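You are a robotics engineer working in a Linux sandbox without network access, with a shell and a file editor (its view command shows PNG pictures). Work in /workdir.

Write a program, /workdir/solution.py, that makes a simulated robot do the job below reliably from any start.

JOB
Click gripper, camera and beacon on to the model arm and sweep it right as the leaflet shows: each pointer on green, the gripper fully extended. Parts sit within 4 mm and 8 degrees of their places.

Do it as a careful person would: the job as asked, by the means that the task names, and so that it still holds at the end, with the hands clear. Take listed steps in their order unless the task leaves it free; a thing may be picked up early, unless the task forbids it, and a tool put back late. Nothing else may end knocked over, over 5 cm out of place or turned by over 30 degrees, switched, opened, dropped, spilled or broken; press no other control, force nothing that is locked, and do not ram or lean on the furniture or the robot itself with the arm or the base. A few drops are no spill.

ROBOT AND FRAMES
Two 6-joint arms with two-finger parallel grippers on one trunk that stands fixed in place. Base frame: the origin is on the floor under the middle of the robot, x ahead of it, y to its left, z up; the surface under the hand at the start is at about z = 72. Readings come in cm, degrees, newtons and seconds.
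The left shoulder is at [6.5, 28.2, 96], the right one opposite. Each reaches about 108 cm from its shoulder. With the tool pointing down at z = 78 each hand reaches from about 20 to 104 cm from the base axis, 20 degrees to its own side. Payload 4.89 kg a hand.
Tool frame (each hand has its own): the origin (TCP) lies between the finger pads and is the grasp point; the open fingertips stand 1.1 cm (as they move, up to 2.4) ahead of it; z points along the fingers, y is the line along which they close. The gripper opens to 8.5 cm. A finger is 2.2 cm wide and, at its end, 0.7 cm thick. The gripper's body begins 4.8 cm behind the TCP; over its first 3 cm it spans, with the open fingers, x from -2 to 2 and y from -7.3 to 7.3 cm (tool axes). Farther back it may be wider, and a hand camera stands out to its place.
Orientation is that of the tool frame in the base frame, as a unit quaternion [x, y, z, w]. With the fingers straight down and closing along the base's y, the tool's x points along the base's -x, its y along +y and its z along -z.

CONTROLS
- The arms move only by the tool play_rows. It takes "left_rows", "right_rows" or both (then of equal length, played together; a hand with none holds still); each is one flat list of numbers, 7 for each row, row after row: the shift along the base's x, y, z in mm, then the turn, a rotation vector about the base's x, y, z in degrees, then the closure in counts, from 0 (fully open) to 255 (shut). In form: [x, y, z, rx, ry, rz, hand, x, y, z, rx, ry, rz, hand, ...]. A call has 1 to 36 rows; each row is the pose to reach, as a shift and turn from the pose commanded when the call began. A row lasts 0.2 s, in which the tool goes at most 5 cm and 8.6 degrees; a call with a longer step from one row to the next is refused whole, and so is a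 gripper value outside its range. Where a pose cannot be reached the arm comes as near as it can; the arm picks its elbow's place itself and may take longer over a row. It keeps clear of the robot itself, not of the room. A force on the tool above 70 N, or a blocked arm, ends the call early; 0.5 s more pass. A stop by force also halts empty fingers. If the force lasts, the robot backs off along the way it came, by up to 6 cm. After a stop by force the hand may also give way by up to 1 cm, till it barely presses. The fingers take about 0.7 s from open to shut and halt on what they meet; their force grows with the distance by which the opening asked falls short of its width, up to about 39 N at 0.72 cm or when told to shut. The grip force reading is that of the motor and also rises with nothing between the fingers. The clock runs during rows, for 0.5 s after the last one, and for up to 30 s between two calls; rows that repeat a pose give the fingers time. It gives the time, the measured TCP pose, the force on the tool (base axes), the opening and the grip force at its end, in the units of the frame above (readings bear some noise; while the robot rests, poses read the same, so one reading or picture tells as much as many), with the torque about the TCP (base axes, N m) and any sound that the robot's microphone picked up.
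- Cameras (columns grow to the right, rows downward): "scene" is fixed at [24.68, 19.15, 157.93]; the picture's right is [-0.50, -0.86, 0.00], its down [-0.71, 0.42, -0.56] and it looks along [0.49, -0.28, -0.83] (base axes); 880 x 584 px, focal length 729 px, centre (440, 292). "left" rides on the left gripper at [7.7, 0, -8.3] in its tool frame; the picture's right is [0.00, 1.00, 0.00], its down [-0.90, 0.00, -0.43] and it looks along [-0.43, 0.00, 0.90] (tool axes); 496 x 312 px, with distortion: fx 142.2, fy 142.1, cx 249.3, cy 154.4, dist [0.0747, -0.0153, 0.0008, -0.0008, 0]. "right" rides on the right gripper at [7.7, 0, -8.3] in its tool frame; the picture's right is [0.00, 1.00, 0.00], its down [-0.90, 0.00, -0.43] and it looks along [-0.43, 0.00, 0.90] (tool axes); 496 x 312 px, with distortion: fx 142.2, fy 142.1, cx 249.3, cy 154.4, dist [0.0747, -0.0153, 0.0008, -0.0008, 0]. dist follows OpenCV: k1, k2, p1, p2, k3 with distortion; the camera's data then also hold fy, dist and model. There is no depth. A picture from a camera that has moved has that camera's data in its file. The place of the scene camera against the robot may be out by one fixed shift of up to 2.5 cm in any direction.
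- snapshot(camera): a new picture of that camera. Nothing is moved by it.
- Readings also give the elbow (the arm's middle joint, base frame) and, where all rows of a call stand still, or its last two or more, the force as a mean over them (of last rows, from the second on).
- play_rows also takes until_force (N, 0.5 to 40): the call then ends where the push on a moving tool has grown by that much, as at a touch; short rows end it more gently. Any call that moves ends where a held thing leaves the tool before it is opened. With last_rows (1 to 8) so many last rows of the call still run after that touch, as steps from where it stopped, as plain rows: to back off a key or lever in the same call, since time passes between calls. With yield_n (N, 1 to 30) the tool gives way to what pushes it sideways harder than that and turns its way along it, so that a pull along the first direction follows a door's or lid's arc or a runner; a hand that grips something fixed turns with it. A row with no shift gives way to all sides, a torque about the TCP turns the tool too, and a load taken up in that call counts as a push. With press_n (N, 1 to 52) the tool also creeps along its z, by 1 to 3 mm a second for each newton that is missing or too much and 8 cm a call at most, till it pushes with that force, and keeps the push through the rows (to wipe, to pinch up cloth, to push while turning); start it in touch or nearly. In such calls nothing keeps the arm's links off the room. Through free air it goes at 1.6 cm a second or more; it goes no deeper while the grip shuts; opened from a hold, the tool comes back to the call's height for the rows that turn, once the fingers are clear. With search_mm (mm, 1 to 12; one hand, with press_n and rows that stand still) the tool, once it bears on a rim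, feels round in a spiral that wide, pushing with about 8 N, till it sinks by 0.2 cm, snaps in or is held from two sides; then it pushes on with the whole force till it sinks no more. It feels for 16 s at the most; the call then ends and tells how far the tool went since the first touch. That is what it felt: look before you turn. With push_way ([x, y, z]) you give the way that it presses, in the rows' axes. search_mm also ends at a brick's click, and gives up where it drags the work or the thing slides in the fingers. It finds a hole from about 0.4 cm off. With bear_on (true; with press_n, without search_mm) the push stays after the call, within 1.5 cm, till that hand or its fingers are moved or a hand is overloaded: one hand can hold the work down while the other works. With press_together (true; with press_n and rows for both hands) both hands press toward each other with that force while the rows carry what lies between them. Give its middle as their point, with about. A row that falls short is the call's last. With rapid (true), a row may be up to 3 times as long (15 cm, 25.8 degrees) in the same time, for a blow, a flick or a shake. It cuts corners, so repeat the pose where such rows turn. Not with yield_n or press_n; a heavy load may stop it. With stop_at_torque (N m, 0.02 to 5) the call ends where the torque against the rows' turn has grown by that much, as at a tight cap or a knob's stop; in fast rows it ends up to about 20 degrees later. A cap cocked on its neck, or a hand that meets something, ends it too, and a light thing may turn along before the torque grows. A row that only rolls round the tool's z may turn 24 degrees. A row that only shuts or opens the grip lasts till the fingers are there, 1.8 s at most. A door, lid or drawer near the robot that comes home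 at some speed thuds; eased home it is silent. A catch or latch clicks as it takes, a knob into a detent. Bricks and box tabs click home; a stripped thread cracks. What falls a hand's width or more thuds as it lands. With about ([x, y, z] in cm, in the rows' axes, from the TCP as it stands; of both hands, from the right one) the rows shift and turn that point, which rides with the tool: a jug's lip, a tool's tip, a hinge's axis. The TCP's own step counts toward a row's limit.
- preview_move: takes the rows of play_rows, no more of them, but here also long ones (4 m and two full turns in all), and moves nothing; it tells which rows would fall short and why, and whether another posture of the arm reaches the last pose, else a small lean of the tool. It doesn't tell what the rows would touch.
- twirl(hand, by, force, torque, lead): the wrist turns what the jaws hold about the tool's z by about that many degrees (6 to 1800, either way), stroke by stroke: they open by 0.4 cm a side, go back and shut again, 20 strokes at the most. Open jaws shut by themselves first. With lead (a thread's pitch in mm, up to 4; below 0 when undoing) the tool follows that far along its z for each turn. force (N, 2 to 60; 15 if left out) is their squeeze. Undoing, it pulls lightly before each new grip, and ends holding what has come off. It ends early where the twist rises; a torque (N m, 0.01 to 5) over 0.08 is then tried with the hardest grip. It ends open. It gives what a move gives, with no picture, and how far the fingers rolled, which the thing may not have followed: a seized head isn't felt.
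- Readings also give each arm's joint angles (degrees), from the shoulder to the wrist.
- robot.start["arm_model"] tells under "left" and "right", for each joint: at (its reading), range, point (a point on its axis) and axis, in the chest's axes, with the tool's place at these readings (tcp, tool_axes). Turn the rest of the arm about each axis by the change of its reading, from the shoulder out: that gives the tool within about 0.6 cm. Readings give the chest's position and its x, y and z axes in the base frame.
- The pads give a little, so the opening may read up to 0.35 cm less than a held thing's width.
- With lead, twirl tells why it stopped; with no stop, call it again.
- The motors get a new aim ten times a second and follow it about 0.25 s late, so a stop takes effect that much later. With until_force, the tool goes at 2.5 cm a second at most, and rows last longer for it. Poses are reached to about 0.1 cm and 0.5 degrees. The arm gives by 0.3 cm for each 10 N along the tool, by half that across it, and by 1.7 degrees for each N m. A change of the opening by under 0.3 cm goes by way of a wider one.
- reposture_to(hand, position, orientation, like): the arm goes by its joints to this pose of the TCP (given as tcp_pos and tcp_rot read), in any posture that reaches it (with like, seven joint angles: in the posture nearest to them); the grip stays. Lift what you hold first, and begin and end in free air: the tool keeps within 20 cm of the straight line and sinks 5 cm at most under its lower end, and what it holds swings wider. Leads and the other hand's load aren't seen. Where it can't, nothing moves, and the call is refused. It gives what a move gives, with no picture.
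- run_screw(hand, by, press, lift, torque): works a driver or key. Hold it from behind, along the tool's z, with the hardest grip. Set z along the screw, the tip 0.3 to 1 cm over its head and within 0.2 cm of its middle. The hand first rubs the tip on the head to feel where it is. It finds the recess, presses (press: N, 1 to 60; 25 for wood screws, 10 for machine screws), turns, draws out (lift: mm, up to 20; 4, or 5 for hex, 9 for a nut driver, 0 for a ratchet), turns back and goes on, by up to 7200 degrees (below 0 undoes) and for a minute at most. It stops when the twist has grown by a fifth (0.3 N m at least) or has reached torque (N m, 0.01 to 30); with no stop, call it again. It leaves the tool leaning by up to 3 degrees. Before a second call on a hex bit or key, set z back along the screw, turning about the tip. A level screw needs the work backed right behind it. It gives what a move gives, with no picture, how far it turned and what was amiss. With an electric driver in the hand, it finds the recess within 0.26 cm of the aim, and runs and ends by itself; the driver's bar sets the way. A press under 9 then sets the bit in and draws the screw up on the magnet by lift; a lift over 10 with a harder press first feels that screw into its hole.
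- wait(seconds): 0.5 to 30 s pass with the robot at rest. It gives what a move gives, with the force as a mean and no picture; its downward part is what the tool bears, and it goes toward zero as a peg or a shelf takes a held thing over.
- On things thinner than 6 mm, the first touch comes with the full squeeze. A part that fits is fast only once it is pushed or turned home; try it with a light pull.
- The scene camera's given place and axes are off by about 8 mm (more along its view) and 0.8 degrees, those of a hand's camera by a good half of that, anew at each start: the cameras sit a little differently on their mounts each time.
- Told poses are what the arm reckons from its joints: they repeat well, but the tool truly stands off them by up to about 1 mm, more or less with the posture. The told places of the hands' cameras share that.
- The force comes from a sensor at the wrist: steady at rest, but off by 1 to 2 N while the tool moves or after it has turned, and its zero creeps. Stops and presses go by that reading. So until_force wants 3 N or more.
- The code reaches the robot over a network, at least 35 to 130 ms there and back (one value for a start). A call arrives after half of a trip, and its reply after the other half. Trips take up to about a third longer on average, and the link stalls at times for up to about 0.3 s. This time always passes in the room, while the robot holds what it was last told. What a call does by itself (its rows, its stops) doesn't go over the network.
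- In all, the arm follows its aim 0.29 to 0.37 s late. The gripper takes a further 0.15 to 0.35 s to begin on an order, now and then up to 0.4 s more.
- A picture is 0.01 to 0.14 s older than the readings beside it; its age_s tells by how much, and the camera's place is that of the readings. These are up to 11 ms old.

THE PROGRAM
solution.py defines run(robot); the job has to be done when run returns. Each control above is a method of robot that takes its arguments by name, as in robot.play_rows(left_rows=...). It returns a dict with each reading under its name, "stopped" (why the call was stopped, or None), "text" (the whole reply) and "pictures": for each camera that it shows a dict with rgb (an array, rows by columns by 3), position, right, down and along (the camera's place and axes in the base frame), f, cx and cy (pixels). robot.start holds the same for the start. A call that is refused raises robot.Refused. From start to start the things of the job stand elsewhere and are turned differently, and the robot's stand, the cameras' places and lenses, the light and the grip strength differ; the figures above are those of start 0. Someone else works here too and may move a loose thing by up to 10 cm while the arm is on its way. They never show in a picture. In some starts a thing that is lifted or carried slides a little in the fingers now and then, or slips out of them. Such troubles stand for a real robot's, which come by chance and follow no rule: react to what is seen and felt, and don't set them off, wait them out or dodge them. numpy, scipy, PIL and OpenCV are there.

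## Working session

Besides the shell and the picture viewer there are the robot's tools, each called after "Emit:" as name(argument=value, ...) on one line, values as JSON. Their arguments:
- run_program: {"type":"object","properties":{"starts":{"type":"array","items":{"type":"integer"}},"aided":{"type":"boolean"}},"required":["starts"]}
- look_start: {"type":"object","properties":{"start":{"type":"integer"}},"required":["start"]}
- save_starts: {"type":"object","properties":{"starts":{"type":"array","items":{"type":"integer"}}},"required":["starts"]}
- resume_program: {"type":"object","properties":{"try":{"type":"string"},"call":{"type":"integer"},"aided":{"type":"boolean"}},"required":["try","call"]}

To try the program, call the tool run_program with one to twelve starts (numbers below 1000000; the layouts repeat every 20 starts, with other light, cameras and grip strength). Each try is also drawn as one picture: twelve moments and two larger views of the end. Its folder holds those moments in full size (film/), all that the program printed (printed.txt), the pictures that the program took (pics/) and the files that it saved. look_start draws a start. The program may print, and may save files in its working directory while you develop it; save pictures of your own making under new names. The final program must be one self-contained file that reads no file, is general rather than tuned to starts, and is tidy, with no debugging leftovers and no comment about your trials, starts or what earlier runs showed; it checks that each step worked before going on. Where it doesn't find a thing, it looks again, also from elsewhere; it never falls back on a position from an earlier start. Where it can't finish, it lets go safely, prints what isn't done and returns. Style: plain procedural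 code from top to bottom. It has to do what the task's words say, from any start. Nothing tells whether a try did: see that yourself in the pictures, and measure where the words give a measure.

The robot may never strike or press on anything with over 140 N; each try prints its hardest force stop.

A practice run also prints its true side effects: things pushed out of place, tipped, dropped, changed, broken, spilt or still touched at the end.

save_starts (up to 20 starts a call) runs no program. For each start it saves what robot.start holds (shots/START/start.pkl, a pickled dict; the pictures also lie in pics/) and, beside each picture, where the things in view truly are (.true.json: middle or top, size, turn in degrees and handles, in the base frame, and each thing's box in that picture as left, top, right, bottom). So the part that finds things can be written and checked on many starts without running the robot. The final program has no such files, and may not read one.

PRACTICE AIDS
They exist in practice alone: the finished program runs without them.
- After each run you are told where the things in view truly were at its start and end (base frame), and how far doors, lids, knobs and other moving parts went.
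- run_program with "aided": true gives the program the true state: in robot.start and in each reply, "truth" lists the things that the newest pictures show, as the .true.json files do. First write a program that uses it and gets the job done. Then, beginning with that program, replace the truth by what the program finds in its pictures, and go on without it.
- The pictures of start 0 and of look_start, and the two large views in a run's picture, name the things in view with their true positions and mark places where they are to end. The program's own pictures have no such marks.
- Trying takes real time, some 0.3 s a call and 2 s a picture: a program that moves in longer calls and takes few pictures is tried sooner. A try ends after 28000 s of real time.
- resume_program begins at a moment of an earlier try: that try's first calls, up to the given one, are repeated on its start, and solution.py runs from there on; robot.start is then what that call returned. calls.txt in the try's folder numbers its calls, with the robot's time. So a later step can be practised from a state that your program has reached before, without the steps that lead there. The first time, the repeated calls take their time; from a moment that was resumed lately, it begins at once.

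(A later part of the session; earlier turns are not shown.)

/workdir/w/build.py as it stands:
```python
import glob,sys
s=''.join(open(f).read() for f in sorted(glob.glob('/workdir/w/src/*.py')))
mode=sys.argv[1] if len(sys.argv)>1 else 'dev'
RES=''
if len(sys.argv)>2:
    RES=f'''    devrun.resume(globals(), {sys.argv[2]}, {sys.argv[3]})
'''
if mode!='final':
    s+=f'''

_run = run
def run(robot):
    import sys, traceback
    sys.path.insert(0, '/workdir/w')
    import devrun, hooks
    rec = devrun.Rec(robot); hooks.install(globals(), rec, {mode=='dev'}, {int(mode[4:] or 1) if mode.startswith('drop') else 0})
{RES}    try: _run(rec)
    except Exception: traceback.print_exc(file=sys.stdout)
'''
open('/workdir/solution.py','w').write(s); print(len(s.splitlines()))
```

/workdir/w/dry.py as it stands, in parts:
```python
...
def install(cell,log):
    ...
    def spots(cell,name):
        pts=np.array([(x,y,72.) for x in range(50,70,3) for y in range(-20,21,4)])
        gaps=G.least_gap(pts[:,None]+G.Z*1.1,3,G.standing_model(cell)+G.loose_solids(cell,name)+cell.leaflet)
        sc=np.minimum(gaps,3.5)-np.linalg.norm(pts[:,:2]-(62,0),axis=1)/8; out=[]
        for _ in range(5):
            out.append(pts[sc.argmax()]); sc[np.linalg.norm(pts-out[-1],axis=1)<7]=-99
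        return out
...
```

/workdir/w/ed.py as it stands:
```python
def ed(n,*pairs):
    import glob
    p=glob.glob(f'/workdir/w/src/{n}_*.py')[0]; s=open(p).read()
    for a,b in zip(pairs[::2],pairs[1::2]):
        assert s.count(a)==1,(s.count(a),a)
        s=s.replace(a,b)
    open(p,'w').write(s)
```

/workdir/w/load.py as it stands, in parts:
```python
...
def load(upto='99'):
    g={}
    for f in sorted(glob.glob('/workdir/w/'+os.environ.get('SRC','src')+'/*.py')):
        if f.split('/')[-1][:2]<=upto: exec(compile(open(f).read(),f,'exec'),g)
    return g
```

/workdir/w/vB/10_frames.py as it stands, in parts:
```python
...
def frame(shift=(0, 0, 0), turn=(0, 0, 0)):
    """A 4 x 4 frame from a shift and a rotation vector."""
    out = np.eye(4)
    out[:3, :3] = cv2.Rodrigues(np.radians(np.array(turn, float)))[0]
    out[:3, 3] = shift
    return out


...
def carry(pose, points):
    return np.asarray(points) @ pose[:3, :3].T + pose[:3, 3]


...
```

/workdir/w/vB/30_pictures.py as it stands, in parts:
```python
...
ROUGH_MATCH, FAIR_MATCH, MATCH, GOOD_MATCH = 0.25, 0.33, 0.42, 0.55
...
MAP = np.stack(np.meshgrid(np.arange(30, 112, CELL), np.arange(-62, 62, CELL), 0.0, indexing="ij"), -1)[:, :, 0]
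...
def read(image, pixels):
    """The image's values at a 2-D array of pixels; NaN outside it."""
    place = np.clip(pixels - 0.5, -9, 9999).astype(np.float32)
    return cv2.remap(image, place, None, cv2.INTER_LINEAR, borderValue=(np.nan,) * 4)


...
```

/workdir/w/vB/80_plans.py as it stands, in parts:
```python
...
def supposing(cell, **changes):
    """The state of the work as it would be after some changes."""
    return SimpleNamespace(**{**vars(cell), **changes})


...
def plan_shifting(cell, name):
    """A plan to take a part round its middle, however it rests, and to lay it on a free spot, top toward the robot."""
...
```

```bash
cd /workdir; python - <<'E'
import json,glob,numpy as np
np.set_printoptions(precision=1,suppress=True)
for s in range(20):
    f=glob.glob(f'shots/{s}/**/*scene*.true.json',recursive=True)
    t={x['name']:x for x in json.load(open(f[0]))['things']}
    try:
        T=np.array(t['turret']['pivot'][:2]); ax=t['upper arm']['axis']
        print(s,T,round(np.degrees(np.arctan2(ax[1],ax[0]))+45),[np.array(t[n]['centre'][:2])-T for n in('model gripper','model camera','beacon') if n in t])
    except KeyError as e: print(s,e)
E
```

```text
0 [ 72.5 -13.7] 0 [array([-10. ,  16.8]), array([ 5.1, 18.9]), array([-10.8,  28. ])]
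1 [67.5  1.3] 0 [array([-4.2, 11.6]), array([ 3.7, 24.7]), array([ 8.6, 20.3])]
2 [77.5 -3.7] 0 [array([ 5.9, 14.1]), array([-12.7,  14.3]), array([-1.4, 21.4])]
3 [ 72.5 -13.7] 0 [array([-9.6, 13.4]), array([ 1.8, 23.9]), array([ 4.8, 28.9])]
4 [ 72.5 -13.7] 0 [array([-3.8, 13. ]), array([ 2.5, 21.1]), array([-2.2, 33.3])]
5 [77.5 -3.7] 0 [array([-16.4,  -0.3]), array([-2.3, 11.6]), array([-11.2,  30. ])]
6 [77.5 -3.7] 0 [array([-12. ,  11.5]), array([-5. , 30.1]), array([14.3, 25.3])]
7 [ 67.5 -18.7] 0 [array([ 3.8, 10.1]), array([ 0.3, 27.2]), array([11.1, 31. ])]
8 [72.5 -8.7] 0 [array([-12.4,   5.2]), array([-9.2, 27.4]), array([-5.9, 38.9])]
9 [ 72.5 -13.7] 0 [array([-9.7, 15.4]), array([ 2.6, 21.4]), array([11.6, 22.5])]
10 [77.5 -3.7] 0 [array([-2.1, 11.4]), array([ 3.2, 18.7]), array([-8.5, 34.7])]
11 [ 72.5 -18.7] 0 [array([-16.5,   2.7]), array([-5.1, 17.2]), array([ 3.7, 38.4])]
12 [72.5  1.3] 0 [array([-16. ,  17.9]), array([-11.2,  22.8]), array([-12.2,  29.9])]
13 'upper arm'
14 [72.5 -3.7] 0 [array([-12.6,  13.3]), array([ 0.5, 16.9]), array([-19. ,  25.6])]
15 [ 67.5 -13.7] 0 [array([-19.6,  -2.4]), array([-8.9, 16.2]), array([ 4.5, 27.7])]
16 [77.5 -3.7] 0 [array([-14.3,  11.3]), array([-12.3,  28.6]), array([-1. , 27.4])]
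17 [ 72.5 -13.7] 0 [array([ 0.9, 12.5]), array([ 2.1, 17.4]), array([-1.8, 29.6])]
18 [72.5 -3.7] 0 [array([-11.2,  15.9]), array([ 8.7, 18.5]), array([-2.2, 32.3])]
19 [ 77.5 -23.7] 0 [array([-18.2,   6.9]), array([ 0.3, 18.9]), array([ 3.4, 38. ])]
```

View /workdir/start0/pics/000_scene.png

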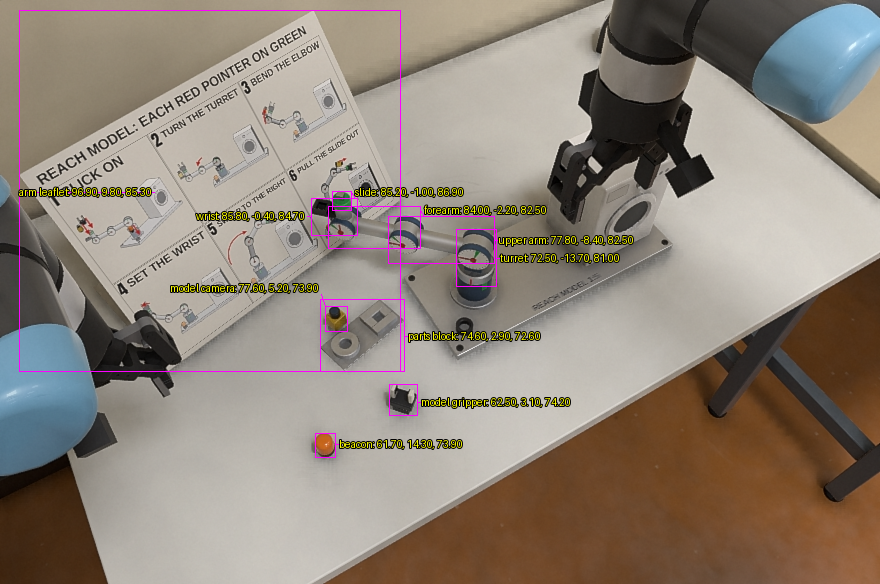

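```bash
cd /workdir/w; diff -r src src_024 && echo same; cp vB/30_pictures.py src/30_pictures.py; python - <<'E'
from ed import ed
ed('30','= 0.25, 0.33, 0.42, 0.55','= 0.25, 0.37, 0.46, 0.62')
ed('60','''    score /= 1 + (norm((MAP - cell.base[:3, 3])[..., :2], axis=-1) / 42) ** 4
''','''    score *= (1 - (norm((MAP - cell.base[:3, 3])[..., :2], axis=-1) / 54) ** 4).clip(0)
''','"""The likeliest spots of the table for a part, by its colour."""','"""The likeliest spots of the table round the model for a part, by its colour."""')
ed('90','''        cell.loose[name] = pose
    return match > ROUGH_MATCH
''','''        cell.loose[name] = pose
    return match > ROUGH_MATCH / (1 + cell.failures)
''','exact = cell.matches[name] > MATCH and missed < 3','exact = cell.matches[name] > (MATCH if attempt < 4 else FAIR_MATCH) and missed < 3',
'''    if not plan_shifting(supposing(cell, base=None), name):
''','''    if not plan_shifting(supposing(cell, base=frame(-Z * 60) @ cell.base), name):
''')
ed('80','''    """Spots of bare table between the arms with room to stand a part on, the best first."""''',
'''    """Spots of bare table beside the model, far from the table's edge, with room to stand a part on; the best first."""''',
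'''    score = 6 * bare[::5, ::5] + np.minimum(gaps, 3.5) - norm(points[..., :2] - (62, 0), axis=-1) / 8
''','''    score = 6 * bare[::5, ::5] + np.minimum(gaps, 3.5) - norm((points - carry(cell.base, BESIDE))[..., :2], axis=-1) / 6
''','''PITCHES = (0, 4, 8, 12, 16, 25, 35, 47, 60)
''','''PITCHES = (0, 4, 8, 12, 16, 25, 35, 47, 60)
# The middle of the open table beside the model, in its base's frame.
BESIDE = (-6, 18, 0)
''')
E
grep -n "base is None\|base is not None" src/*.py; cat plan_test.py | head -40
```

```text
same
src/40_arms.py:97:    return [] if cell.base is None else placed(zip(link_frames(cell.base, cell.joints), model_solids(cell, without)))
src/40_arms.py:103:    if cell.base is not None:
src/50_moves.py:13:        if sound in ("snap", "pop") and cell.base is not None:
from rp import *
import pickle,time,sys
from tr import truth
g=load('99'); G=SimpleNamespace(**g)
LEAF={17:(96.9,17.1,-75),19:(102.2,-.8,-102),4:(98.9,11,-73),6:(111.1,28,-90)}
def setup(s):
    st=pickle.load(open(f'/workdir/shots/{s}/start.pkl','rb')); T=truth(s)
    cell=G.begin(SimpleNamespace(start=st)); p=T['turret']['pivot']; cell.base=G.frame((p[0],p[1],72))
    L=LEAF.get(s) or ((*T['arm leaflet']['centre'][:2],T['arm leaflet']['yaw']) if 'arm leaflet' in T else (p[0]+26,p[1]+24,-90))
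    pose=G.frame((L[0],L[1],72),G.Z*(L[2]+90))@G.frame((-9.65,0,0))
    side = [(-0.8, 0, 0), G.LEAFLET_TOP + (-0.4, 0, 0.8), G.LEAFLET_TOP + (7, 0, 0.8), (20.5, 0, 0)]
    cell.leaflet=[G.solid('white',G.carry(pose,[c+G.Y*e for c in side for e in(-24,24)]))]
    for n,k in zip(G.PARTS,['model gripper','model camera','beacon']):
        cell.loose[n]=G.frame(T[k]['centre'][:2]+[72],G.Z*T[k]['yaw'])
    if s==17: cell.loose['beacon']=G.frame((69.01,14.87,73.19),G.Z*30)@G.spin(G.Y,91)
    cell.hands["left"].calibrated=True; cell.hand=cell.hands["left"]
    return cell
def desc(h,t):
    a=np.degrees(G.posture(h.arm,t)); return f"b{a[2]:.0f}/p{a[3]:.0f}/s{a[4]:.0f}/r{a[5]:.0f}"
if __name__=='__main__':
  g['free_spots']=lambda cell,name:[np.array([cell.base[0,3]-16,y,72]) for y in(0,-8,8)]
  for s in map(int,sys.argv[1:]):
    cell=setup(s); t=time.time(); order=G.part_order(cell); o=f'{s} '
    for n in order:
        for k in range(2):
            pl=G.plan_seating(cell,n,cell.loose[n]); d=pl is not None
            pl=pl or G.plan_standing(cell,n)
            if not pl: o+='NONE'; break
            cell.hand=pl.hand; pl.hand.calibrated=True
            o+=f"| {n[0]}{'' if d else '*'} {pl.hand.side[0]} w{pl.width} bite{G.covered(pl.grasp,pl.width,G.PARTS[n].band,G.PARTS[n].face):.2f} tilt{np.degrees(np.arccos(-pl.grasp[2,2])):.0f} {desc(pl.hand,pl.target@pl.turn@pl.grasp)} "
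            if d: del cell.loose[n]; cell.seated.append(n); break
            cell.loose[n]=pl.target@pl.turn
    o+=f' {time.time()-t:.1f}s\n   '; t=time.time()
    for j in G.LEAFLET_ORDER:
        while not G.joint_is_set(cell,j):
            try: pl=G.plan_stroke(cell,j)
            except G.Stuck as e: o+=str(e); cell.joints=G.with_joint(cell,G.JOINTS.index(j),G.GOAL[G.JOINTS.index(j)]).joints; break
            cell.hand=pl.hand; pl.hand.calibrated=True
            z=(G.link_frames(cell.base,cell.joints)[pl.link]@pl.grasp)[:3,2]
            cell.joints=G.with_joint(cell,G.JOINTS.index(j),pl.end).joints
```

```bash
cd /workdir/w; export OMP_NUM_THREADS=1 OPENBLAS_NUM_THREADS=1; python - <<'E'
s=open('dry.py').read()
s=s.replace("for x in range(50,70,3) for y in range(-20,21,4)","for x in range(54,84,2) for y in range(-20,31,2)").replace("pts[:,:2]-(62,0),axis=1)/8","pts[:,:2]-G.carry(cell.base,G.BESIDE)[:2],axis=1)/6")
open('dry.py','w').write(s)
E
(timeout 560 python dry.py one $(seq 100 124) > o1.txt 2>&1 & timeout 560 python dry.py one $(seq 125 149) > o2.txt 2>&1; wait); cat o1.txt o2.txt | sed 's/(z[0-9/]*) //g' | cut -c1-170
```

```text
100 c@[11. 17.]/90 SHIFT cl35 cl12 [slow 1.3 m0.1]  6 rows 708 calls 86 cpu 22 route 4
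101 g@[-2. 15.]/180 gl135 gl60 gl0  7 rows 605 calls 86 cpu 4 route 2
102 c@[12. 20.]/90 SHIFT cl35 cl12  6 rows 694 calls 86 cpu 11 route 3
103 c@[ 3. 21.]/90 SHIFT cl35 cl12  6 rows 612 calls 84 cpu 17 route 2
104 c@[12. 15.]/180 SHIFT cl135 cl60 cl12  6 rows 786 calls 105 cpu 27 route 5
105 g@[-18.   3.]/90 SHIFT gl47 gl8  7 rows 690 calls 87 cpu 5 route 2
106 c@[-3. 29.]/180 cl120 cl60 cl12  6 rows 617 calls 84 cpu 13 route 2
107 g@[11. 21.]/90 SHIFT gl35 gl4  7 rows 680 calls 86 cpu 4 route 3
108 g@[-12.  14.]/90 gl35 gl4  7 rows 454 calls 66 cpu 2 route 1
109 c@[15. 12.]/90 noshift tul>-14 SHIFT tur>-45 cr35 [slow 1.2 m0.1] cr8  6 rows 1254 calls 140 cpu 24 route 7
110 c@[20. 15.]/180 noshift tul>-14 noshift [slow 1.3 m0.1] tul>-45 shl>83 [slow 1.2 m2.5] SHIFT shl>0 cl120 cl60 cl12  6 rows 1618 calls 190 cpu 22 route 9
111 c@[-5. 15.]/0 cr4  6 rows 526 calls 62 cpu 5 route 3
112 g@[10. 14.]/0 gl35 [slow 2.8 m0.1]  7 rows 304 calls 48 cpu 5 route 4
113 g@[-17.  -8.]/0 gl4  7 rows 300 calls 47 cpu 1 route 1
114 g@[11. 15.]/90 [slow 2.1 m0.1] SHIFT gl25  7 rows 595 calls 71 cpu 6 route 5
115 c@[10. 19.]/90 SHIFT cl47 cl0  6 rows 652 calls 84 cpu 11 route 4
116 g@[11. 11.]/180 noshift tul>-14 SHIFT tul>-45 [slow 1.5 m0.1] gr120 gl47 gl8  7 rows 1436 calls 166 cpu 13 route 7
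117 g@[-5. 19.]/180 gr120 gl47 gl8  7 rows 896 calls 105 cpu 5 route 3
118 g@[-15.  17.]/90 gl60  7 rows 292 calls 46 cpu 1 route 1
119 c@[ 3. 16.]/90 cl25 cr12  6 rows 702 calls 82 cpu 9 route 3
120 g@[-10.  14.]/180 gl120 gl60 gl8  7 rows 712 calls 89 cpu 4 route 2
121 g@[-7. 13.]/90 gl25  7 rows 311 calls 47 cpu 1 route 1
122 b@[-3. 28.]/90 SHIFT bl47  5 rows 512 calls 67 cpu 6 route 2
123 g@[14.  8.]/90 SHIFT [slow 1.7 m0.1] gr35 [slow 1.1 m0.1] gr4  7 rows 1020 calls 108 cpu 10 route 7
124 b@[-11.   8.]/90 SHIFT bl35  5 rows 575 calls 70 cpu 4 route 2
125 c@[14. 13.]/180 noshift tul>-14 noshift tul>-45 shl>83 SHIFT shl>0 cl120 cl60 cl12  6 rows 1645 calls 192 cpu 29 route 7
126 g@[10. 22.]/0 gl8  7 rows 328 calls 48 cpu 1 route 1
127 c@[ 2. 25.]/0 cl4  6 rows 341 calls 48 cpu 3 route 1
128 c@[ 9. 13.]/90 cl47 cl4  6 rows 459 calls 66 cpu 7 route 2
129 c@[ 6. 29.]/180 cl120 cl60 cl12  6 rows 670 calls 87 cpu 14 route 2
130 c@[ 2. 20.]/90 cl60 cl12  6 rows 449 calls 65 cpu 12 route 2
131 c@[14. 18.]/0 cl35 cr4  6 rows 696 calls 82 cpu 18 route 4
132 b@[-11.   4.]/0 bl4  5 rows 326 calls 47 cpu 2 route 1
133 c@[10. 10.]/180 noshift tul>-14 SHIFT tul>-45 cl120 cl60 cl8  6 rows 1283 calls 146 cpu 23 route 7
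134 c@[ 1. 20.]/0 cl0  6 rows 311 calls 47 cpu 2 route 1
135 c@[-9. 13.]/90 cr35 cr0  6 rows 666 calls 83 cpu 9 route 2
136 b@[ 5. 34.]/0 bl4  5 rows 332 calls 47 cpu 2 route 1
137 c@[-0. 17.]/180 cl135 cl60 cl12  6 rows 605 calls 84 cpu 16 route 2
138 c@[11. 16.]/180 cl135 cl60 cl0  6 rows 654 calls 87 cpu 13 route 3
139 c@[-0. 10.]/180 cl120 cr60 cr12  6 rows 854 calls 104 cpu 13 route 3
140 c@[ 4. 19.]/0 cl12  6 rows 327 calls 47 cpu 5 route 1
141 g@[13. 18.]/90 noshift tul>-14 noshift tul>-45 shl>83 SHIFT shl>0 gl47 gl0  7 rows 1379 calls 171 cpu 15 route 6
142 g@[ 5. 18.]/0 gl8  7 rows 307 calls 47 cpu 2 route 2
143 b@[-5. 14.]/90 SHIFT bl35  5 rows 464 calls 64 cpu 7 route 2
144 g@[-6. 13.]/90 gl60  7 rows 294 calls 46 cpu 2 route 1
145 c@[13. 20.]/90 cl47 cl12  6 rows 496 calls 67 cpu 9 route 2
146 b@[10. 20.]/90 SHIFT bl35  5 rows 545 calls 68 cpu 3 route 2
147 g@[13. 11.]/180 noshift tul>-14 noshift tul>-45 shl>83 [FAIL 0.0 m0.1] SHIFT shl>0 gl120 gl60 gl4  7 rows 1568 calls 190 cpu 18 route 6
148 g@[ 7. 21.]/90 SHIFT gl47 gl4  7 rows 628 calls 85 cpu 3 route 2
149 g@[-13.  19.]/0 gl8  7 rows 306 calls 47 cpu 1 route 1
```

```bash
cd /workdir/w; ls ../runs | tail -3; cp -r src src_025; python build.py drop3
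```

```text
024_start35
024_start36
024_start38
1594
```

Emit:
run_program(starts=[40,41,45,47,51,58], aided=true)

```text
start 40: the program ran to its end; ended at 1328 s after 520 calls; force stops 0; side effects: none; picture: runs/025_start40/film.png
truly, at the start (base frame, cm): beacon middle [61.7, 14.3, 73.9], turned -30.0 degrees; model gripper middle [62.5, 3.1, 74.2], turned -49.0 degrees; model camera middle [77.6, 5.2, 73.9], turned 107.0 degrees; turret middle [72.5, -13.7, 81.0], turned to -45.0 degrees (shut -45.0, open 0.0); upper arm middle [77.8, -8.4, 82.5], turned to -90.0 degrees (shut -90.0, open 45.0); slide middle [85.2, -1.0, 86.9], slid to -0.0 (shut 0.0, open 3.0); parts block middle [74.6, 2.9, 72.6], turned -75.0 degrees; wrist middle [85.8, -0.4, 84.7], turned to 90.0 degrees (shut -30.0, open 90.0); forearm middle [84.0, -2.2, 82.5], turned to -0.0 degrees (shut 0.0, open 110.0)
truly, at the end (base frame, cm): beacon middle [67.7, -9.2, 75.1], turned 7.0 degrees; model gripper middle [72.5, -33.4, 93.0], turned 0.0 degrees; model camera middle [72.5, -28.3, 97.6], turned 0.0 degrees; wrist middle [72.5, -26.1, 95.9], turned to 44.6 degrees (shut -30.0, open 90.0); slide middle [72.5, -30.9, 93.7], slid to 3.0 (shut 0.0, open 3.0); forearm middle [72.5, -22.3, 94.9], turned to 45.2 degrees (shut 0.0, open 110.0); upper arm middle [72.5, -15.8, 89.7], turned to 15.9 degrees (shut -90.0, open 45.0); turret middle [72.5, -13.7, 81.0], turned to 0.0 degrees (shut -45.0, open 0.0)
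truly, parts that move: turret turns from -45 (shut) to 0 (open) degrees: -45 at the start, -45 to 0 on the way, 0 at the end; upper arm turns from -90 (shut) to 45 (open) degrees: -90 at the start, -90 to 15.9 on the way, 15.9 at the end; slide slides from 0 (shut) to 30 (open) mm: -0 at the start, -0 to 30 on the way, 30 at the end; wrist turns from -30 (shut) to 90 (open) degrees: 90 at the start, 44.6 to 90 on the way, 44.6 at the end; forearm turns from 0 (shut) to 110 (open) degrees: -0 at the start, -0 to 46.4 on the way, 45.2 at the end
[44] pick gripper True left w 2.96 3.0 tilt8
[50] TEST DROP gripper seat [84.92 -0.9  96.02] 0.0
[78]   not at [85.14 -1.12 72.04]
[85]   on seat? gripper True 0.73
[92] pick gripper True left w 2.96 3.0 tilt8
   [101]  snap
[123] pick camera True left w 2.17 2.2 tilt12
[129] TEST DROP camera seat [87.2   0.93 93.06] 0.0
[138]   not at [87.35  1.08 72.  ]
[145]   on seat? camera True 0.75
[166]   there False 0.0 d[-0.04 -0.05  0.1 ] dyaw-1 tilt1/0
[167] pick camera False right w 2.17 3.84 tilt8
[179]   there False 0.0 d[ 0.02 -0.04  0.08] dyaw-1 tilt1/0
[180] pick camera False right w 2.17 3.8 tilt8
[192]   there False 0.0 d[ 0.05 -0.02  0.05] dyaw-0 tilt1/0
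[193] pick camera False right w 2.17 3.84 tilt12
[199] shift camera False right [87.47  1.05 84.67]
[216] turret r [-14.4   0.3   0.   90.    0.1]
[224]   not at [87.47  1.05 84.67]
[232]   on seat? camera True 0.8
   [243] 13 (left hand): the force on the tool changed by as muc 
[245] set_down [56.02  8.   71.96]
[245] shift camera True left [56.1   7.95 71.93]
[261] turret l [-44.7  -0.1   0.1  90.1   0. ]
[277] pick camera True right w 2.17 2.2 tilt8
   [286]  snap
[307] pick beacon True right w 2.13 2.16 tilt4
[311] TEST DROP beacon end [67.56 -5.74 80.53] 0.0
[311]   travel failed right [67.72 -9.14 80.69] [67.56 -5.74 80.53]
[332] pick beacon True left w 2.13 2.12 tilt68
   [336] 14 (left hand): the force on the tool changed by as muc 
[338] set_down [56.    8.   71.96]
[351] pick beacon True left w 2.13 2.16 tilt4
   [373] 13 (left hand): the force on the tool changed by as muc 
[375] set_down [71.9  14.   73.22]
[375] shift beacon True left [71.91 14.01 73.23]
[389] pick beacon True left w 2.13 2.08 tilt47
   [398]  snap
[422] turret l [-0.  -0.2 -0.  90.5  0. ]
[442] elbow l [ 0.  -0.2 47.1 89.6 -0. ]
[458] wrist l [ 0.1  0.  45.2 45.4  0. ]
[479] shoulder r [ -3.6 105.   44.9  45.1  -0.1]
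[495] slide r [  0.1 106.1  45.   44.3   3. ]
[520] end db[ 0.1  -0.01  0.03] yaw-0.2 j[  0.  105.9  45.2  44.6   3. ] dj[ 0.08  0.23 -0.23 -0.26 -0.09] ['gripper', 'camera', 'beacon'] cpu 87
Done.

start 41: the program ran to its end; ended at 1130 s after 455 calls; force stops 0; side effects: none; picture: runs/025_start41/film.png
truly, at the start (base frame, cm): beacon middle [76.1, 21.6, 73.9], turned 85.0 degrees; model gripper middle [63.3, 12.9, 74.2], turned 27.0 degrees; model camera middle [71.2, 26.0, 73.9], turned -16.0 degrees; turret middle [67.5, 1.3, 81.0], turned to -45.0 degrees (shut -45.0, open 0.0); parts block middle [63.5, 27.3, 72.6], turned -90.0 degrees; slide middle [80.2, 14.0, 86.9], slid to -0.0 (shut 0.0, open 3.0); wrist middle [80.8, 14.6, 84.7], turned to 90.0 degrees (shut -30.0, open 90.0); upper arm middle [72.8, 6.6, 82.5], turned to -90.0 degrees (shut -90.0, open 45.0); forearm middle [79.0, 12.8, 82.5], turned to -0.0 degrees (shut 0.0, open 110.0); arm leaflet middle [96.2, 21.8, 85.3], turned -104.0 degrees
truly, at the end (base frame, cm): beacon middle [62.7, 5.8, 75.1], turned 158.0 degrees; model gripper middle [67.3, -18.1, 93.2], turned 179.0 degrees; model camera middle [67.3, -13.1, 97.8], turned -1.0 degrees; slide middle [67.3, -15.6, 94.0], slid to 3.0 (shut 0.0, open 3.0); wrist middle [67.4, -10.9, 96.2], turned to 47.2 degrees (shut -30.0, open 90.0); forearm middle [67.4, -7.1, 95.2], turned to 43.7 degrees (shut 0.0, open 110.0); parts block middle [63.5, 27.3, 72.6], turned -90.0 degrees; upper arm middle [67.5, -0.7, 89.8], turned to 15.4 degrees (shut -90.0, open 45.0); turret middle [67.5, 1.3, 81.0], turned to -0.6 degrees (shut -45.0, open 0.0)
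truly, parts that move: turret turns from -45 (shut) to 0 (open) degrees: -45 at the start, -45 to 0 on the way, -0.6 at the end; slide slides from 0 (shut) to 30 (open) mm: -0 at the start, -0 to 30 on the way, 30 at the end; wrist turns from -30 (shut) to 90 (open) degrees: 90 at the start, 47.2 to 90 on the way, 47.2 at the end; upper arm turns from -90 (shut) to 45 (open) degrees: -90 at the start, -90 to 15.4 on the way, 15.4 at the end; forearm turns from 0 (shut) to 110 (open) degrees: -0 at the start, -0 to 45.1 on the way, 43.7 at the end
[48] pick gripper True left w 2.15 2.21 tilt0
[52] TEST DROP gripper end [80.22 14.03 95.11] 0.0
[52]   travel failed left [80.2  14.01 94.33] [80.22 14.03 95.11]
[82]   not at [80.2  14.01 71.96]
[88]   on seat? gripper True 0.7
[95] pick gripper True left w 2.15 2.21 tilt0
   [104]  snap
[126] pick camera True left w 2.17 2.21 tilt4
[129] TEST DROP camera way [75.57 23.45 86.3 ] 0.0
[129]   travel failed left [82.45 16.25 91.36] [75.57 23.45 86.3 ]
[151] pick camera True left w 1.95 1.99 tilt25
   [155] 14 (left hand): the force on the tool changed by as muc 
[157] set_down [56.   16.   71.98]
[170] pick camera True left w 2.17 2.21 tilt4
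   [180]  snap
   [213] 14 (left hand): the force on the tool changed by as muc 
[215] set_down [57.35 17.35 73.24]
[215] shift beacon True left [57.36 17.36 73.22]
[228] pick beacon True left w 2.13 2.08 tilt35
[235] TEST DROP beacon seat [61.16  5.68 82.55] 0.0
   [259] 14 (left hand): the force on the tool changed by as muc 
[261] set_down [55.29 22.71 73.71]
[261] shift beacon True left [55.3  22.68 73.81]
[276] pick beacon True left w 2.13 2.08 tilt35
   [287]  snap
[287] push 0.0 left [ 0.04  0.07 -0.03] Fz [0.2, 2.7, -0.8, 0.9, 5.0] F [-0.3  1.   5. ]
[314] turret l [-0.2 -0.1  0.4 89.7  0. ]
[332] elbow l [-0.1  0.8 45.2 89.6 -0. ]
[350] wrist l [ 0.   0.4 43.6 47.9  0.1]
[362] stroke shoulder left 57.9 op [2.23, 2.28, 2.23] dF [0, 10, 11, 12, 12, 1, 2]
[389] shoulder l [ -1.4 104.5  43.6  47.9   0.1]
[427] slide r [ -0.5 105.4  43.5  47.1   2.9]
[455] end db[-0.03  0.1   0.06] yaw-0.6 j[ -0.6 105.4  43.7  47.2   3. ] dj[ 0.14  0.38 -0.21 -0.45 -0.13] ['gripper', 'camera', 'beacon'] cpu 74
Done.

start 45: the program ran to its end; ended at 1520 s after 604 calls; force stops 0; side effects: none; picture: runs/025_start45/film.png
truly, at the start (base frame, cm): beacon middle [66.3, 26.3, 73.9], turned 91.0 degrees; model gripper middle [61.1, -4.0, 74.2], turned 44.0 degrees; model camera middle [75.2, 7.9, 73.9], turned -95.0 degrees; turret middle [77.5, -3.7, 81.0], turned to -45.0 degrees (shut -45.0, open 0.0); upper arm middle [82.8, 1.6, 82.5], turned to -90.0 degrees (shut -90.0, open 45.0); parts block middle [73.5, 22.3, 72.6], turned -90.0 degrees
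truly, at the end (base frame, cm): beacon middle [72.7, 0.8, 75.1], turned -152.0 degrees; model gripper middle [77.5, -23.3, 93.3], turned 0.0 degrees; model camera middle [77.5, -18.2, 97.7], turned 180.0 degrees; slide middle [77.5, -20.8, 93.9], slid to 3.0 (shut 0.0, open 3.0); wrist middle [77.5, -16.0, 96.0], turned to 43.4 degrees (shut -30.0, open 90.0); forearm middle [77.5, -12.2, 95.0], turned to 45.8 degrees (shut 0.0, open 110.0); upper arm middle [77.5, -5.7, 89.8], turned to 15.2 degrees (shut -90.0, open 45.0)
truly, parts that move: turret turns from -45 (shut) to 0 (open) degrees: -45 at the start, -45 to -0 on the way, -0.1 at the end; upper arm turns from -90 (shut) to 45 (open) degrees: -90 at the start, -90 to 15.2 on the way, 15.2 at the end; slide slides from 0 (shut) to 30 (open) mm: -0 at the start, -0 to 30 on the way, 30 at the end; wrist turns from -30 (shut) to 90 (open) degrees: 90 at the start, 43.4 to 90 on the way, 43.4 at the end; forearm turns from 0 (shut) to 110 (open) degrees: -0 at the start, -0 to 46.6 on the way, 45.8 at the end
.21 94.46] [89.18  8.8  96.51]
[91]   hold [ 0.01  0.   -0.13] 0.1 d[-0.2   0.    0.05] dyaw83 tilt90/91
   [92] 14 (right hand): the force on the tool changed by as mu 
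[94] set_down [64.2   6.   73.03]
[94] shift gripper True right [64.22  6.01 73.16]
[111] pick gripper True right w 2.96 3.08 tilt35
[117] set_down [66.   12.   72.01]
[132] pick gripper True left w 2.96 3.0 tilt8
   [141]  snap
[162] pick camera True left w 2.17 2.2 tilt12
[170] TEST DROP camera seat [92.18 11.39 92.92] 0.0
[180]   not at [92.23 11.41 71.92]
[187]   on seat? camera True 0.75
[187] shift camera False left [92.21 11.45 84.61]
[204] turret l [-13.6   0.1   0.1  90.4   0. ]
[211]   not at [92.21 11.45 84.61]
[218]   on seat? camera True 0.79
[230] set_down [64.01 18.   71.95]
[230] shift camera True left [63.98 17.99 71.92]
[264] turret l [-44.1   6.3   0.6  90.2   0. ]
[279] pick camera True left w 2.17 2.2 tilt8
[290] push -0.5023593094821536 left [ 0.09  0.24 -0.48] Fz [0.6, 2.8, 3.3, 4.0, 2.9] F [1.2 1.3 3.1]
[296] push -0.5946502151299375 left [ 0.11  0.22 -0.57] Fz [3.1, 3.5, 3.3] F [0.9 0.4 3.4]
[302] push -0.5672754842347539 left [ 0.07  0.17 -0.55] Fz [2.8, 3.5, 6.8] F [-0.5  0.   6.8]
[309] seat camera False 0.74 d[-0.2  -0.22  0.64] dyaw-0 tilt5/0
[315] shift camera False left [91.89 11.64 84.58]
[332] turret l [-13.7   0.    0.2  90.2   0.1]
[347]   not at [91.89 11.64 84.58]
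[353]   on seat? camera True 0.76
   [363] 14 (left hand): the force on the tool changed by as muc 
[365] set_down [64.03 18.   71.95]
[365] shift camera True left [64.07 18.01 72.05]
[382] turret l [-43.4   0.1   1.4  90.1   0. ]
[395] pick camera True left w 2.17 2.2 tilt8
   [404]  snap
[425] pick beacon True left w 2.13 2.16 tilt4
[428] TEST DROP beacon way [68.   22.88 79.83] 0.0
[428]   travel failed left [72.67  0.91 80.66] [68.   22.88 79.83]
[448] pick beacon True left w 2.13 2.11 tilt68
[451]   hold [-0.14  0.   -0.02] -2.2 d[-0.03  0.   -0.01] dyaw3 tilt2/2
   [452] 13 (left hand): the force on the tool changed by as muc 
[454] set_down [64.   18.   71.89]
[468] pick beacon True left w 2.13 2.16 tilt4
   [477]  snap
[501] turret l [-0.1 -0.1  1.4 90.   0. ]
[520] elbow l [-0.1  0.2 46.8 89.6  0. ]
[539] wrist l [ 0.1  0.1 46.1 43.8  0.2]
[561] shoulder r [ -0.5 104.8  45.4  44.4   0.1]
[579] slide r [  0.3 105.   46.2  43.4   3. ]
[604] end db[-0.05 -0.08  0.04] yaw-0.0 j[ -0.1 105.2  45.8  43.4   3. ] dj[ 0.16  0.07 -0.08 -0.36 -0.09] ['gripper', 'camera', 'beacon'] cpu 111
Done.

start 47: the program ran to its end; ended at 1001 s after 399 calls; force stops 0; side effects: none; picture: runs/025_start47/film.png
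truly, at the start (base frame, cm): beacon middle [78.6, 12.3, 73.9], turned 128.0 degrees; model gripper middle [71.3, -8.6, 74.2], turned -149.0 degrees; model camera middle [67.8, 8.5, 73.9], turned 66.0 degrees; turret middle [67.5, -18.7, 81.0], turned to -45.0 degrees (shut -45.0, open 0.0); upper arm middle [72.8, -13.4, 82.5], turned to -90.0 degrees (shut -90.0, open 45.0); parts block middle [63.5, 7.3, 72.6], turned -90.0 degrees; slide middle [80.2, -6.0, 86.9], slid to -0.0 (shut 0.0, open 3.0); wrist middle [80.8, -5.4, 84.7], turned to 90.0 degrees (shut -30.0, open 90.0); forearm middle [79.0, -7.2, 82.5], turned to -0.0 degrees (shut 0.0, open 110.0)
truly, at the end (base frame, cm): beacon middle [62.7, -14.2, 75.1], turned 52.0 degrees; model gripper middle [67.4, -38.1, 93.3], turned 180.0 degrees; model camera middle [67.4, -33.0, 97.8], turned 0.0 degrees; wrist middle [67.5, -30.8, 96.1], turned to 45.6 degrees (shut -30.0, open 90.0); forearm middle [67.5, -27.0, 95.1], turned to 44.8 degrees (shut 0.0, open 110.0); slide middle [67.4, -35.6, 94.0], slid to 3.0 (shut 0.0, open 3.0); upper arm middle [67.5, -20.6, 89.8], turned to 14.8 degrees (shut -90.0, open 45.0); turret middle [67.5, -18.7, 81.0], turned to -0.2 degrees (shut -45.0, open 0.0); parts block middle [63.5, 7.3, 72.6], turned -90.0 degrees
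truly, parts that move: turret turns from -45 (shut) to 0 (open) degrees: -45 at the start, -45 to 0 on the way, -0.2 at the end; upper arm turns from -90 (shut) to 45 (open) degrees: -90 at the start, -90 to 14.8 on the way, 14.8 at the end; slide slides from 0 (shut) to 30 (open) mm: -0 at the start, -0 to 30 on the way, 30 at the end; wrist turns from -30 (shut) to 90 (open) degrees: 90 at the start, 45.6 to 90 on the way, 45.6 at the end; forearm turns from 0 (shut) to 110 (open) degrees: -0 at the start, -0 to 46.3 on the way, 44.8 at the end
[45] pick gripper True left w 2.15 2.2 tilt25
   [48]  thud
[49] TEST DROP gripper end [77.89 -7.08 96.21] 0.0
[49]   travel failed left [79.73 -6.47 94.6 ] [77.89 -7.08 96.21]
[70] pick gripper True left w 2.15 2.2 tilt35
   [74] 14 (left hand): the force on the tool changed by as muc 
[76] set_down [62.   -4.   71.98]
[91] pick gripper True left w 2.96 3.0 tilt4
   [100]  snap
[121] pick camera True left w 2.17 2.2 tilt4
   [123]  thud
[124] TEST DROP camera way [73.23  5.42 90.06] 0.0
[124]   travel failed left [82.27 -3.88 91.35] [73.23  5.42 90.06]
[146] pick camera True left w 1.95 2.0 tilt25
   [150] 14 (left hand): the force on the tool changed by as muc 
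[152] set_down [62.   -4.   72.01]
[167] pick camera True left w 2.17 2.2 tilt4
   [175]  snap
[195] pick beacon True left w 2.13 2.15 tilt4
[198] TEST DROP beacon end [ 62.42 -13.99  83.03] 0.0
[198]   travel failed left [ 62.51 -14.1   80.8 ] [ 62.42 -13.99  83.03]
[229] set_down [53.87 -6.   73.06]
[229] shift beacon True left [53.84 -6.03 72.97]
[244] pick beacon True left w 2.13 2.08 tilt35
   [254]  snap
[279] turret l [-0.   0.   0.1 89.9  0. ]
[298] elbow l [-0.1  0.2 46.6 89.5 -0. ]
[317] wrist l [-0.1 -0.1 44.9 45.8  0.1]
[355] shoulder r [ -3.9 104.1  44.8  45.9   0. ]
[374] slide r [ -0.1 104.8  45.   45.2   2.9]
[399] end db[-0.03 -0.09  0.05] yaw-0.1 j[ -0.2 104.8  44.8  45.6   3. ] dj[-0.01 -0.06  0.15 -0.24 -0.03] ['gripper', 'camera', 'beacon'] cpu 70
Done.

start 51: the program ran to its end; ended at 1171 s after 478 calls; force stops 0; side effects: none; picture: runs/025_start51/film.png
truly, at the start (base frame, cm): beacon middle [76.2, 19.7, 73.9], turned -144.0 degrees; model gripper middle [56.0, -16.0, 74.2], turned -1.0 degrees; model camera middle [67.4, -1.5, 73.9], turned 104.0 degrees; turret middle [72.5, -18.7, 81.0], turned to -45.0 degrees (shut -45.0, open 0.0); upper arm middle [77.8, -13.4, 82.5], turned to -90.0 degrees (shut -90.0, open 45.0); parts block middle [69.6, 4.9, 72.6], turned -82.0 degrees; slide middle [85.2, -6.0, 86.9], slid to -0.0 (shut 0.0, open 3.0); wrist middle [85.8, -5.4, 84.7], turned to 90.0 degrees (shut -30.0, open 90.0); arm leaflet middle [99.0, 12.8, 85.3], turned -87.0 degrees; forearm middle [84.0, -7.2, 82.5], turned to -0.0 degrees (shut 0.0, open 110.0)
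truly, at the end (base frame, cm): beacon middle [67.7, -14.2, 75.1], turned -150.0 degrees; model gripper middle [72.4, -38.4, 94.1], turned 0.0 degrees; model camera middle [72.4, -33.0, 98.2], turned 180.0 degrees; wrist middle [72.4, -31.0, 96.4], turned to 42.2 degrees (shut -30.0, open 90.0); forearm middle [72.5, -27.2, 95.2], turned to 42.6 degrees (shut 0.0, open 110.0); slide middle [72.4, -35.9, 94.6], slid to 3.0 (shut 0.0, open 3.0); upper arm middle [72.5, -20.8, 89.7], turned to 16.2 degrees (shut -90.0, open 45.0); turret middle [72.5, -18.7, 81.0], turned to -0.3 degrees (shut -45.0, open 0.0)
truly, parts that move: turret turns from -45 (shut) to 0 (open) degrees: -45 at the start, -45 to 0 on the way, -0.3 at the end; upper arm turns from -90 (shut) to 45 (open) degrees: -90 at the start, -90 to 16.2 on the way, 16.2 at the end; slide slides from 0 (shut) to 30 (open) mm: -0 at the start, -0 to 30 on the way, 30 at the end; wrist turns from -30 (shut) to 90 (open) degrees: 90 at the start, 42.1 to 90 on the way, 42.2 at the end; forearm turns from 0 (shut) to 110 (open) degrees: -0 at the start, -0 to 45.2 on the way, 42.6 at the end
[64] pick gripper True right w 2.15 2.21 tilt4
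   [66]  thud
[67] TEST DROP gripper way [ 59.44 -14.87  83.72] 0.0
[67]   travel failed right [85.07 -6.23 94.46] [ 59.44 -14.87  83.72]
[81] pick gripper True right w 2.96 3.01 tilt0
   [91]  snap
[91] push 0.0 right [ 0.01  0.09 -0.05] Fz [0.4, 2.8, -0.1, 2.1, 4.7] F [1.4 3.3 4.6]
[113] pick camera True right w 2.17 2.21 tilt4
   [116]  thud
[117] TEST DROP camera end [87.89 -4.39 92.17] 0.0
[117]   travel failed right [87.33 -4.04 91.46] [87.89 -4.39 92.17]
[126]   not at [88.1  -4.27 72.06]
[133]   on seat? camera False 0.17
[149] survey [103.61  13.59  85.86]
[165] pick camera True left w 2.17 2.21 tilt47
[171] set_down [62.   -2.   72.21]
[185] pick camera True right w 2.17 2.21 tilt4
   [196]  snap
[196] push 0.0 right [ 0.11  0.13 -0.14] Fz [-0.3, 1.9, 3.0, 1.2, 4.5] F [0.  1.  4.5]
[220] pick beacon True left w 2.13 2.11 tilt4
[226] TEST DROP beacon seat [ 67.71 -14.19  82.4 ] 0.0
[252]   not at [ 67.76 -14.21  72.  ]
[259]   on seat? beacon True 0.68
[266] pick beacon True right w 2.13 2.11 tilt4
   [275]  snap
[302] turret r [-0.3 -0.6  0.2 90.   0.1]
[322] elbow r [-0.4  0.8 45.7 88.8 -0.1]
[356] wrist r [-0.8  0.1 42.1 43.7  0.3]
[371] stroke shoulder right 105.0 op [2.27, 2.27, 2.24, 2.24] dF [0, 9, 10, 11, 13, 15, 16, 10, 10]
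[378] shoulder r [ -2.4 105.   42.1  43.2  -0. ]
[394] slide r [ -0.4 106.4  41.5  42.1   2.9]
[422] end db[-0.03 -0.17 -0.04] yaw0.2 j[ -0.  105.8  42.5  42.1   3. ] dj[-0.   -0.26  0.39 -0.38 -0.06] ['gripper', 'camera', 'beacon'] cpu 70
[438] survey [103.48  13.89  85.63]
[438] turret l [  0.2 105.9  42.3  42.5   2.9]
[438] elbow l [  0.2 105.9  42.3  42.5   2.9]
[438] wrist l [  0.2 105.9  42.3  42.5   2.9]
[438] shoulder l [  0.2 105.9  42.3  42.5   2.9]
[453] slide r [ -0.8 106.7  42.   42.    3.1]
[478] end db[ 0.01 -0.17 -0.05] yaw0.2 j[ -0.3 106.2  42.6  42.2   3. ] dj[-0.1  -0.3  -0.16  0.71  0.  ] ['gripper', 'camera', 'beacon'] cpu 79
Done.

start 58: the program ran to its end; ended at 799 s after 323 calls; force stops 0; side effects: none; picture: runs/025_start58/film.png
truly, at the start (base frame, cm): beacon middle [70.3, 28.6, 73.9], turned 47.0 degrees; model gripper middle [61.3, 12.2, 74.2], turned -154.0 degrees; model camera middle [81.2, 14.8, 73.9], turned 3.0 degrees; turret middle [72.5, -3.7, 81.0], turned to -45.0 degrees (shut -45.0, open 0.0); upper arm middle [77.8, 1.6, 82.5], turned to -90.0 degrees (shut -90.0, open 45.0); slide middle [85.2, 9.0, 86.9], slid to -0.0 (shut 0.0, open 3.0); wrist middle [85.8, 9.6, 84.7], turned to 90.0 degrees (shut -30.0, open 90.0); parts block middle [77.3, 13.8, 72.6], turned -109.0 degrees; forearm middle [84.0, 7.8, 82.5], turned to -0.0 degrees (shut 0.0, open 110.0); arm leaflet middle [95.4, 17.4, 85.3], turned -91.0 degrees
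truly, at the end (base frame, cm): beacon middle [67.7, 0.8, 75.1], turned 71.0 degrees; model gripper middle [72.3, -23.2, 93.4], turned 180.0 degrees; model camera middle [72.4, -18.1, 97.8], turned 0.0 degrees; slide middle [72.4, -20.7, 94.0], slid to 3.0 (shut 0.0, open 3.0); wrist middle [72.4, -15.9, 96.1], turned to 44.5 degrees (shut -30.0, open 90.0); forearm middle [72.4, -12.1, 95.1], turned to 45.2 degrees (shut 0.0, open 110.0); upper arm middle [72.5, -5.6, 89.8], turned to 15.0 degrees (shut -90.0, open 45.0)
truly, parts that move: turret turns from -45 (shut) to 0 (open) degrees: -45 at the start, -45 to -0.2 on the way, -0.5 at the end; upper arm turns from -90 (shut) to 45 (open) degrees: -90 at the start, -90 to 15 on the way, 15 at the end; slide slides from 0 (shut) to 30 (open) mm: -0 at the start, -0 to 30 on the way, 30 at the end; wrist turns from -30 (shut) to 90 (open) degrees: 90 at the start, 44.5 to 90 on the way, 44.5 at the end; forearm turns from 0 (shut) to 110 (open) degrees: -0 at the start, -0 to 45.9 on the way, 45.2 at the end
[46] pick gripper True left w 2.96 3.0 tilt0
   [48]  thud
[49] TEST DROP gripper end [81.68  9.22 94.01] 0.0
[49]   travel failed left [85.26  9.09 94.28] [81.68  9.22 94.01]
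   [65] 14 (left hand): the force on the tool changed by as muc 
[67] set_down [68.02 16.   71.91]
[67] shift gripper True left [68.05 15.98 72.  ]
[81] pick gripper True left w 2.96 3.0 tilt0
   [90]  snap
[112] pick camera True left w 2.17 2.2 tilt8
[119] TEST DROP camera seat [87.3  11.07 92.96] 0.0
[127]   not at [87.52 11.28 71.9 ]
[135]   on seat? camera True 0.68
[143] pick camera True left w 2.17 2.2 tilt0
   [152]  snap
[173] pick beacon True left w 2.13 2.16 tilt4
   [182]  snap
[208] turret l [-0.9 -0.1  0.4 88.6  0. ]
[226] elbow l [-0.2  0.5 46.1 88.6 -0. ]
[243] wrist l [-0.2  0.2 45.2 45.   0.1]
[282] shoulder r [ -3.4 104.4  44.9  45.1  -0. ]
[300] slide r [ -0.3 104.9  45.2  44.4   2.9]
[323] end db[-0.06 -0.11  0.02] yaw-0.1 j[ -0.5 105.   45.2  44.5   3. ] dj[ 0.17 -0.09  0.18 -0.26 -0.1 ] ['gripper', 'camera', 'beacon'] cpu 50
Done.
```

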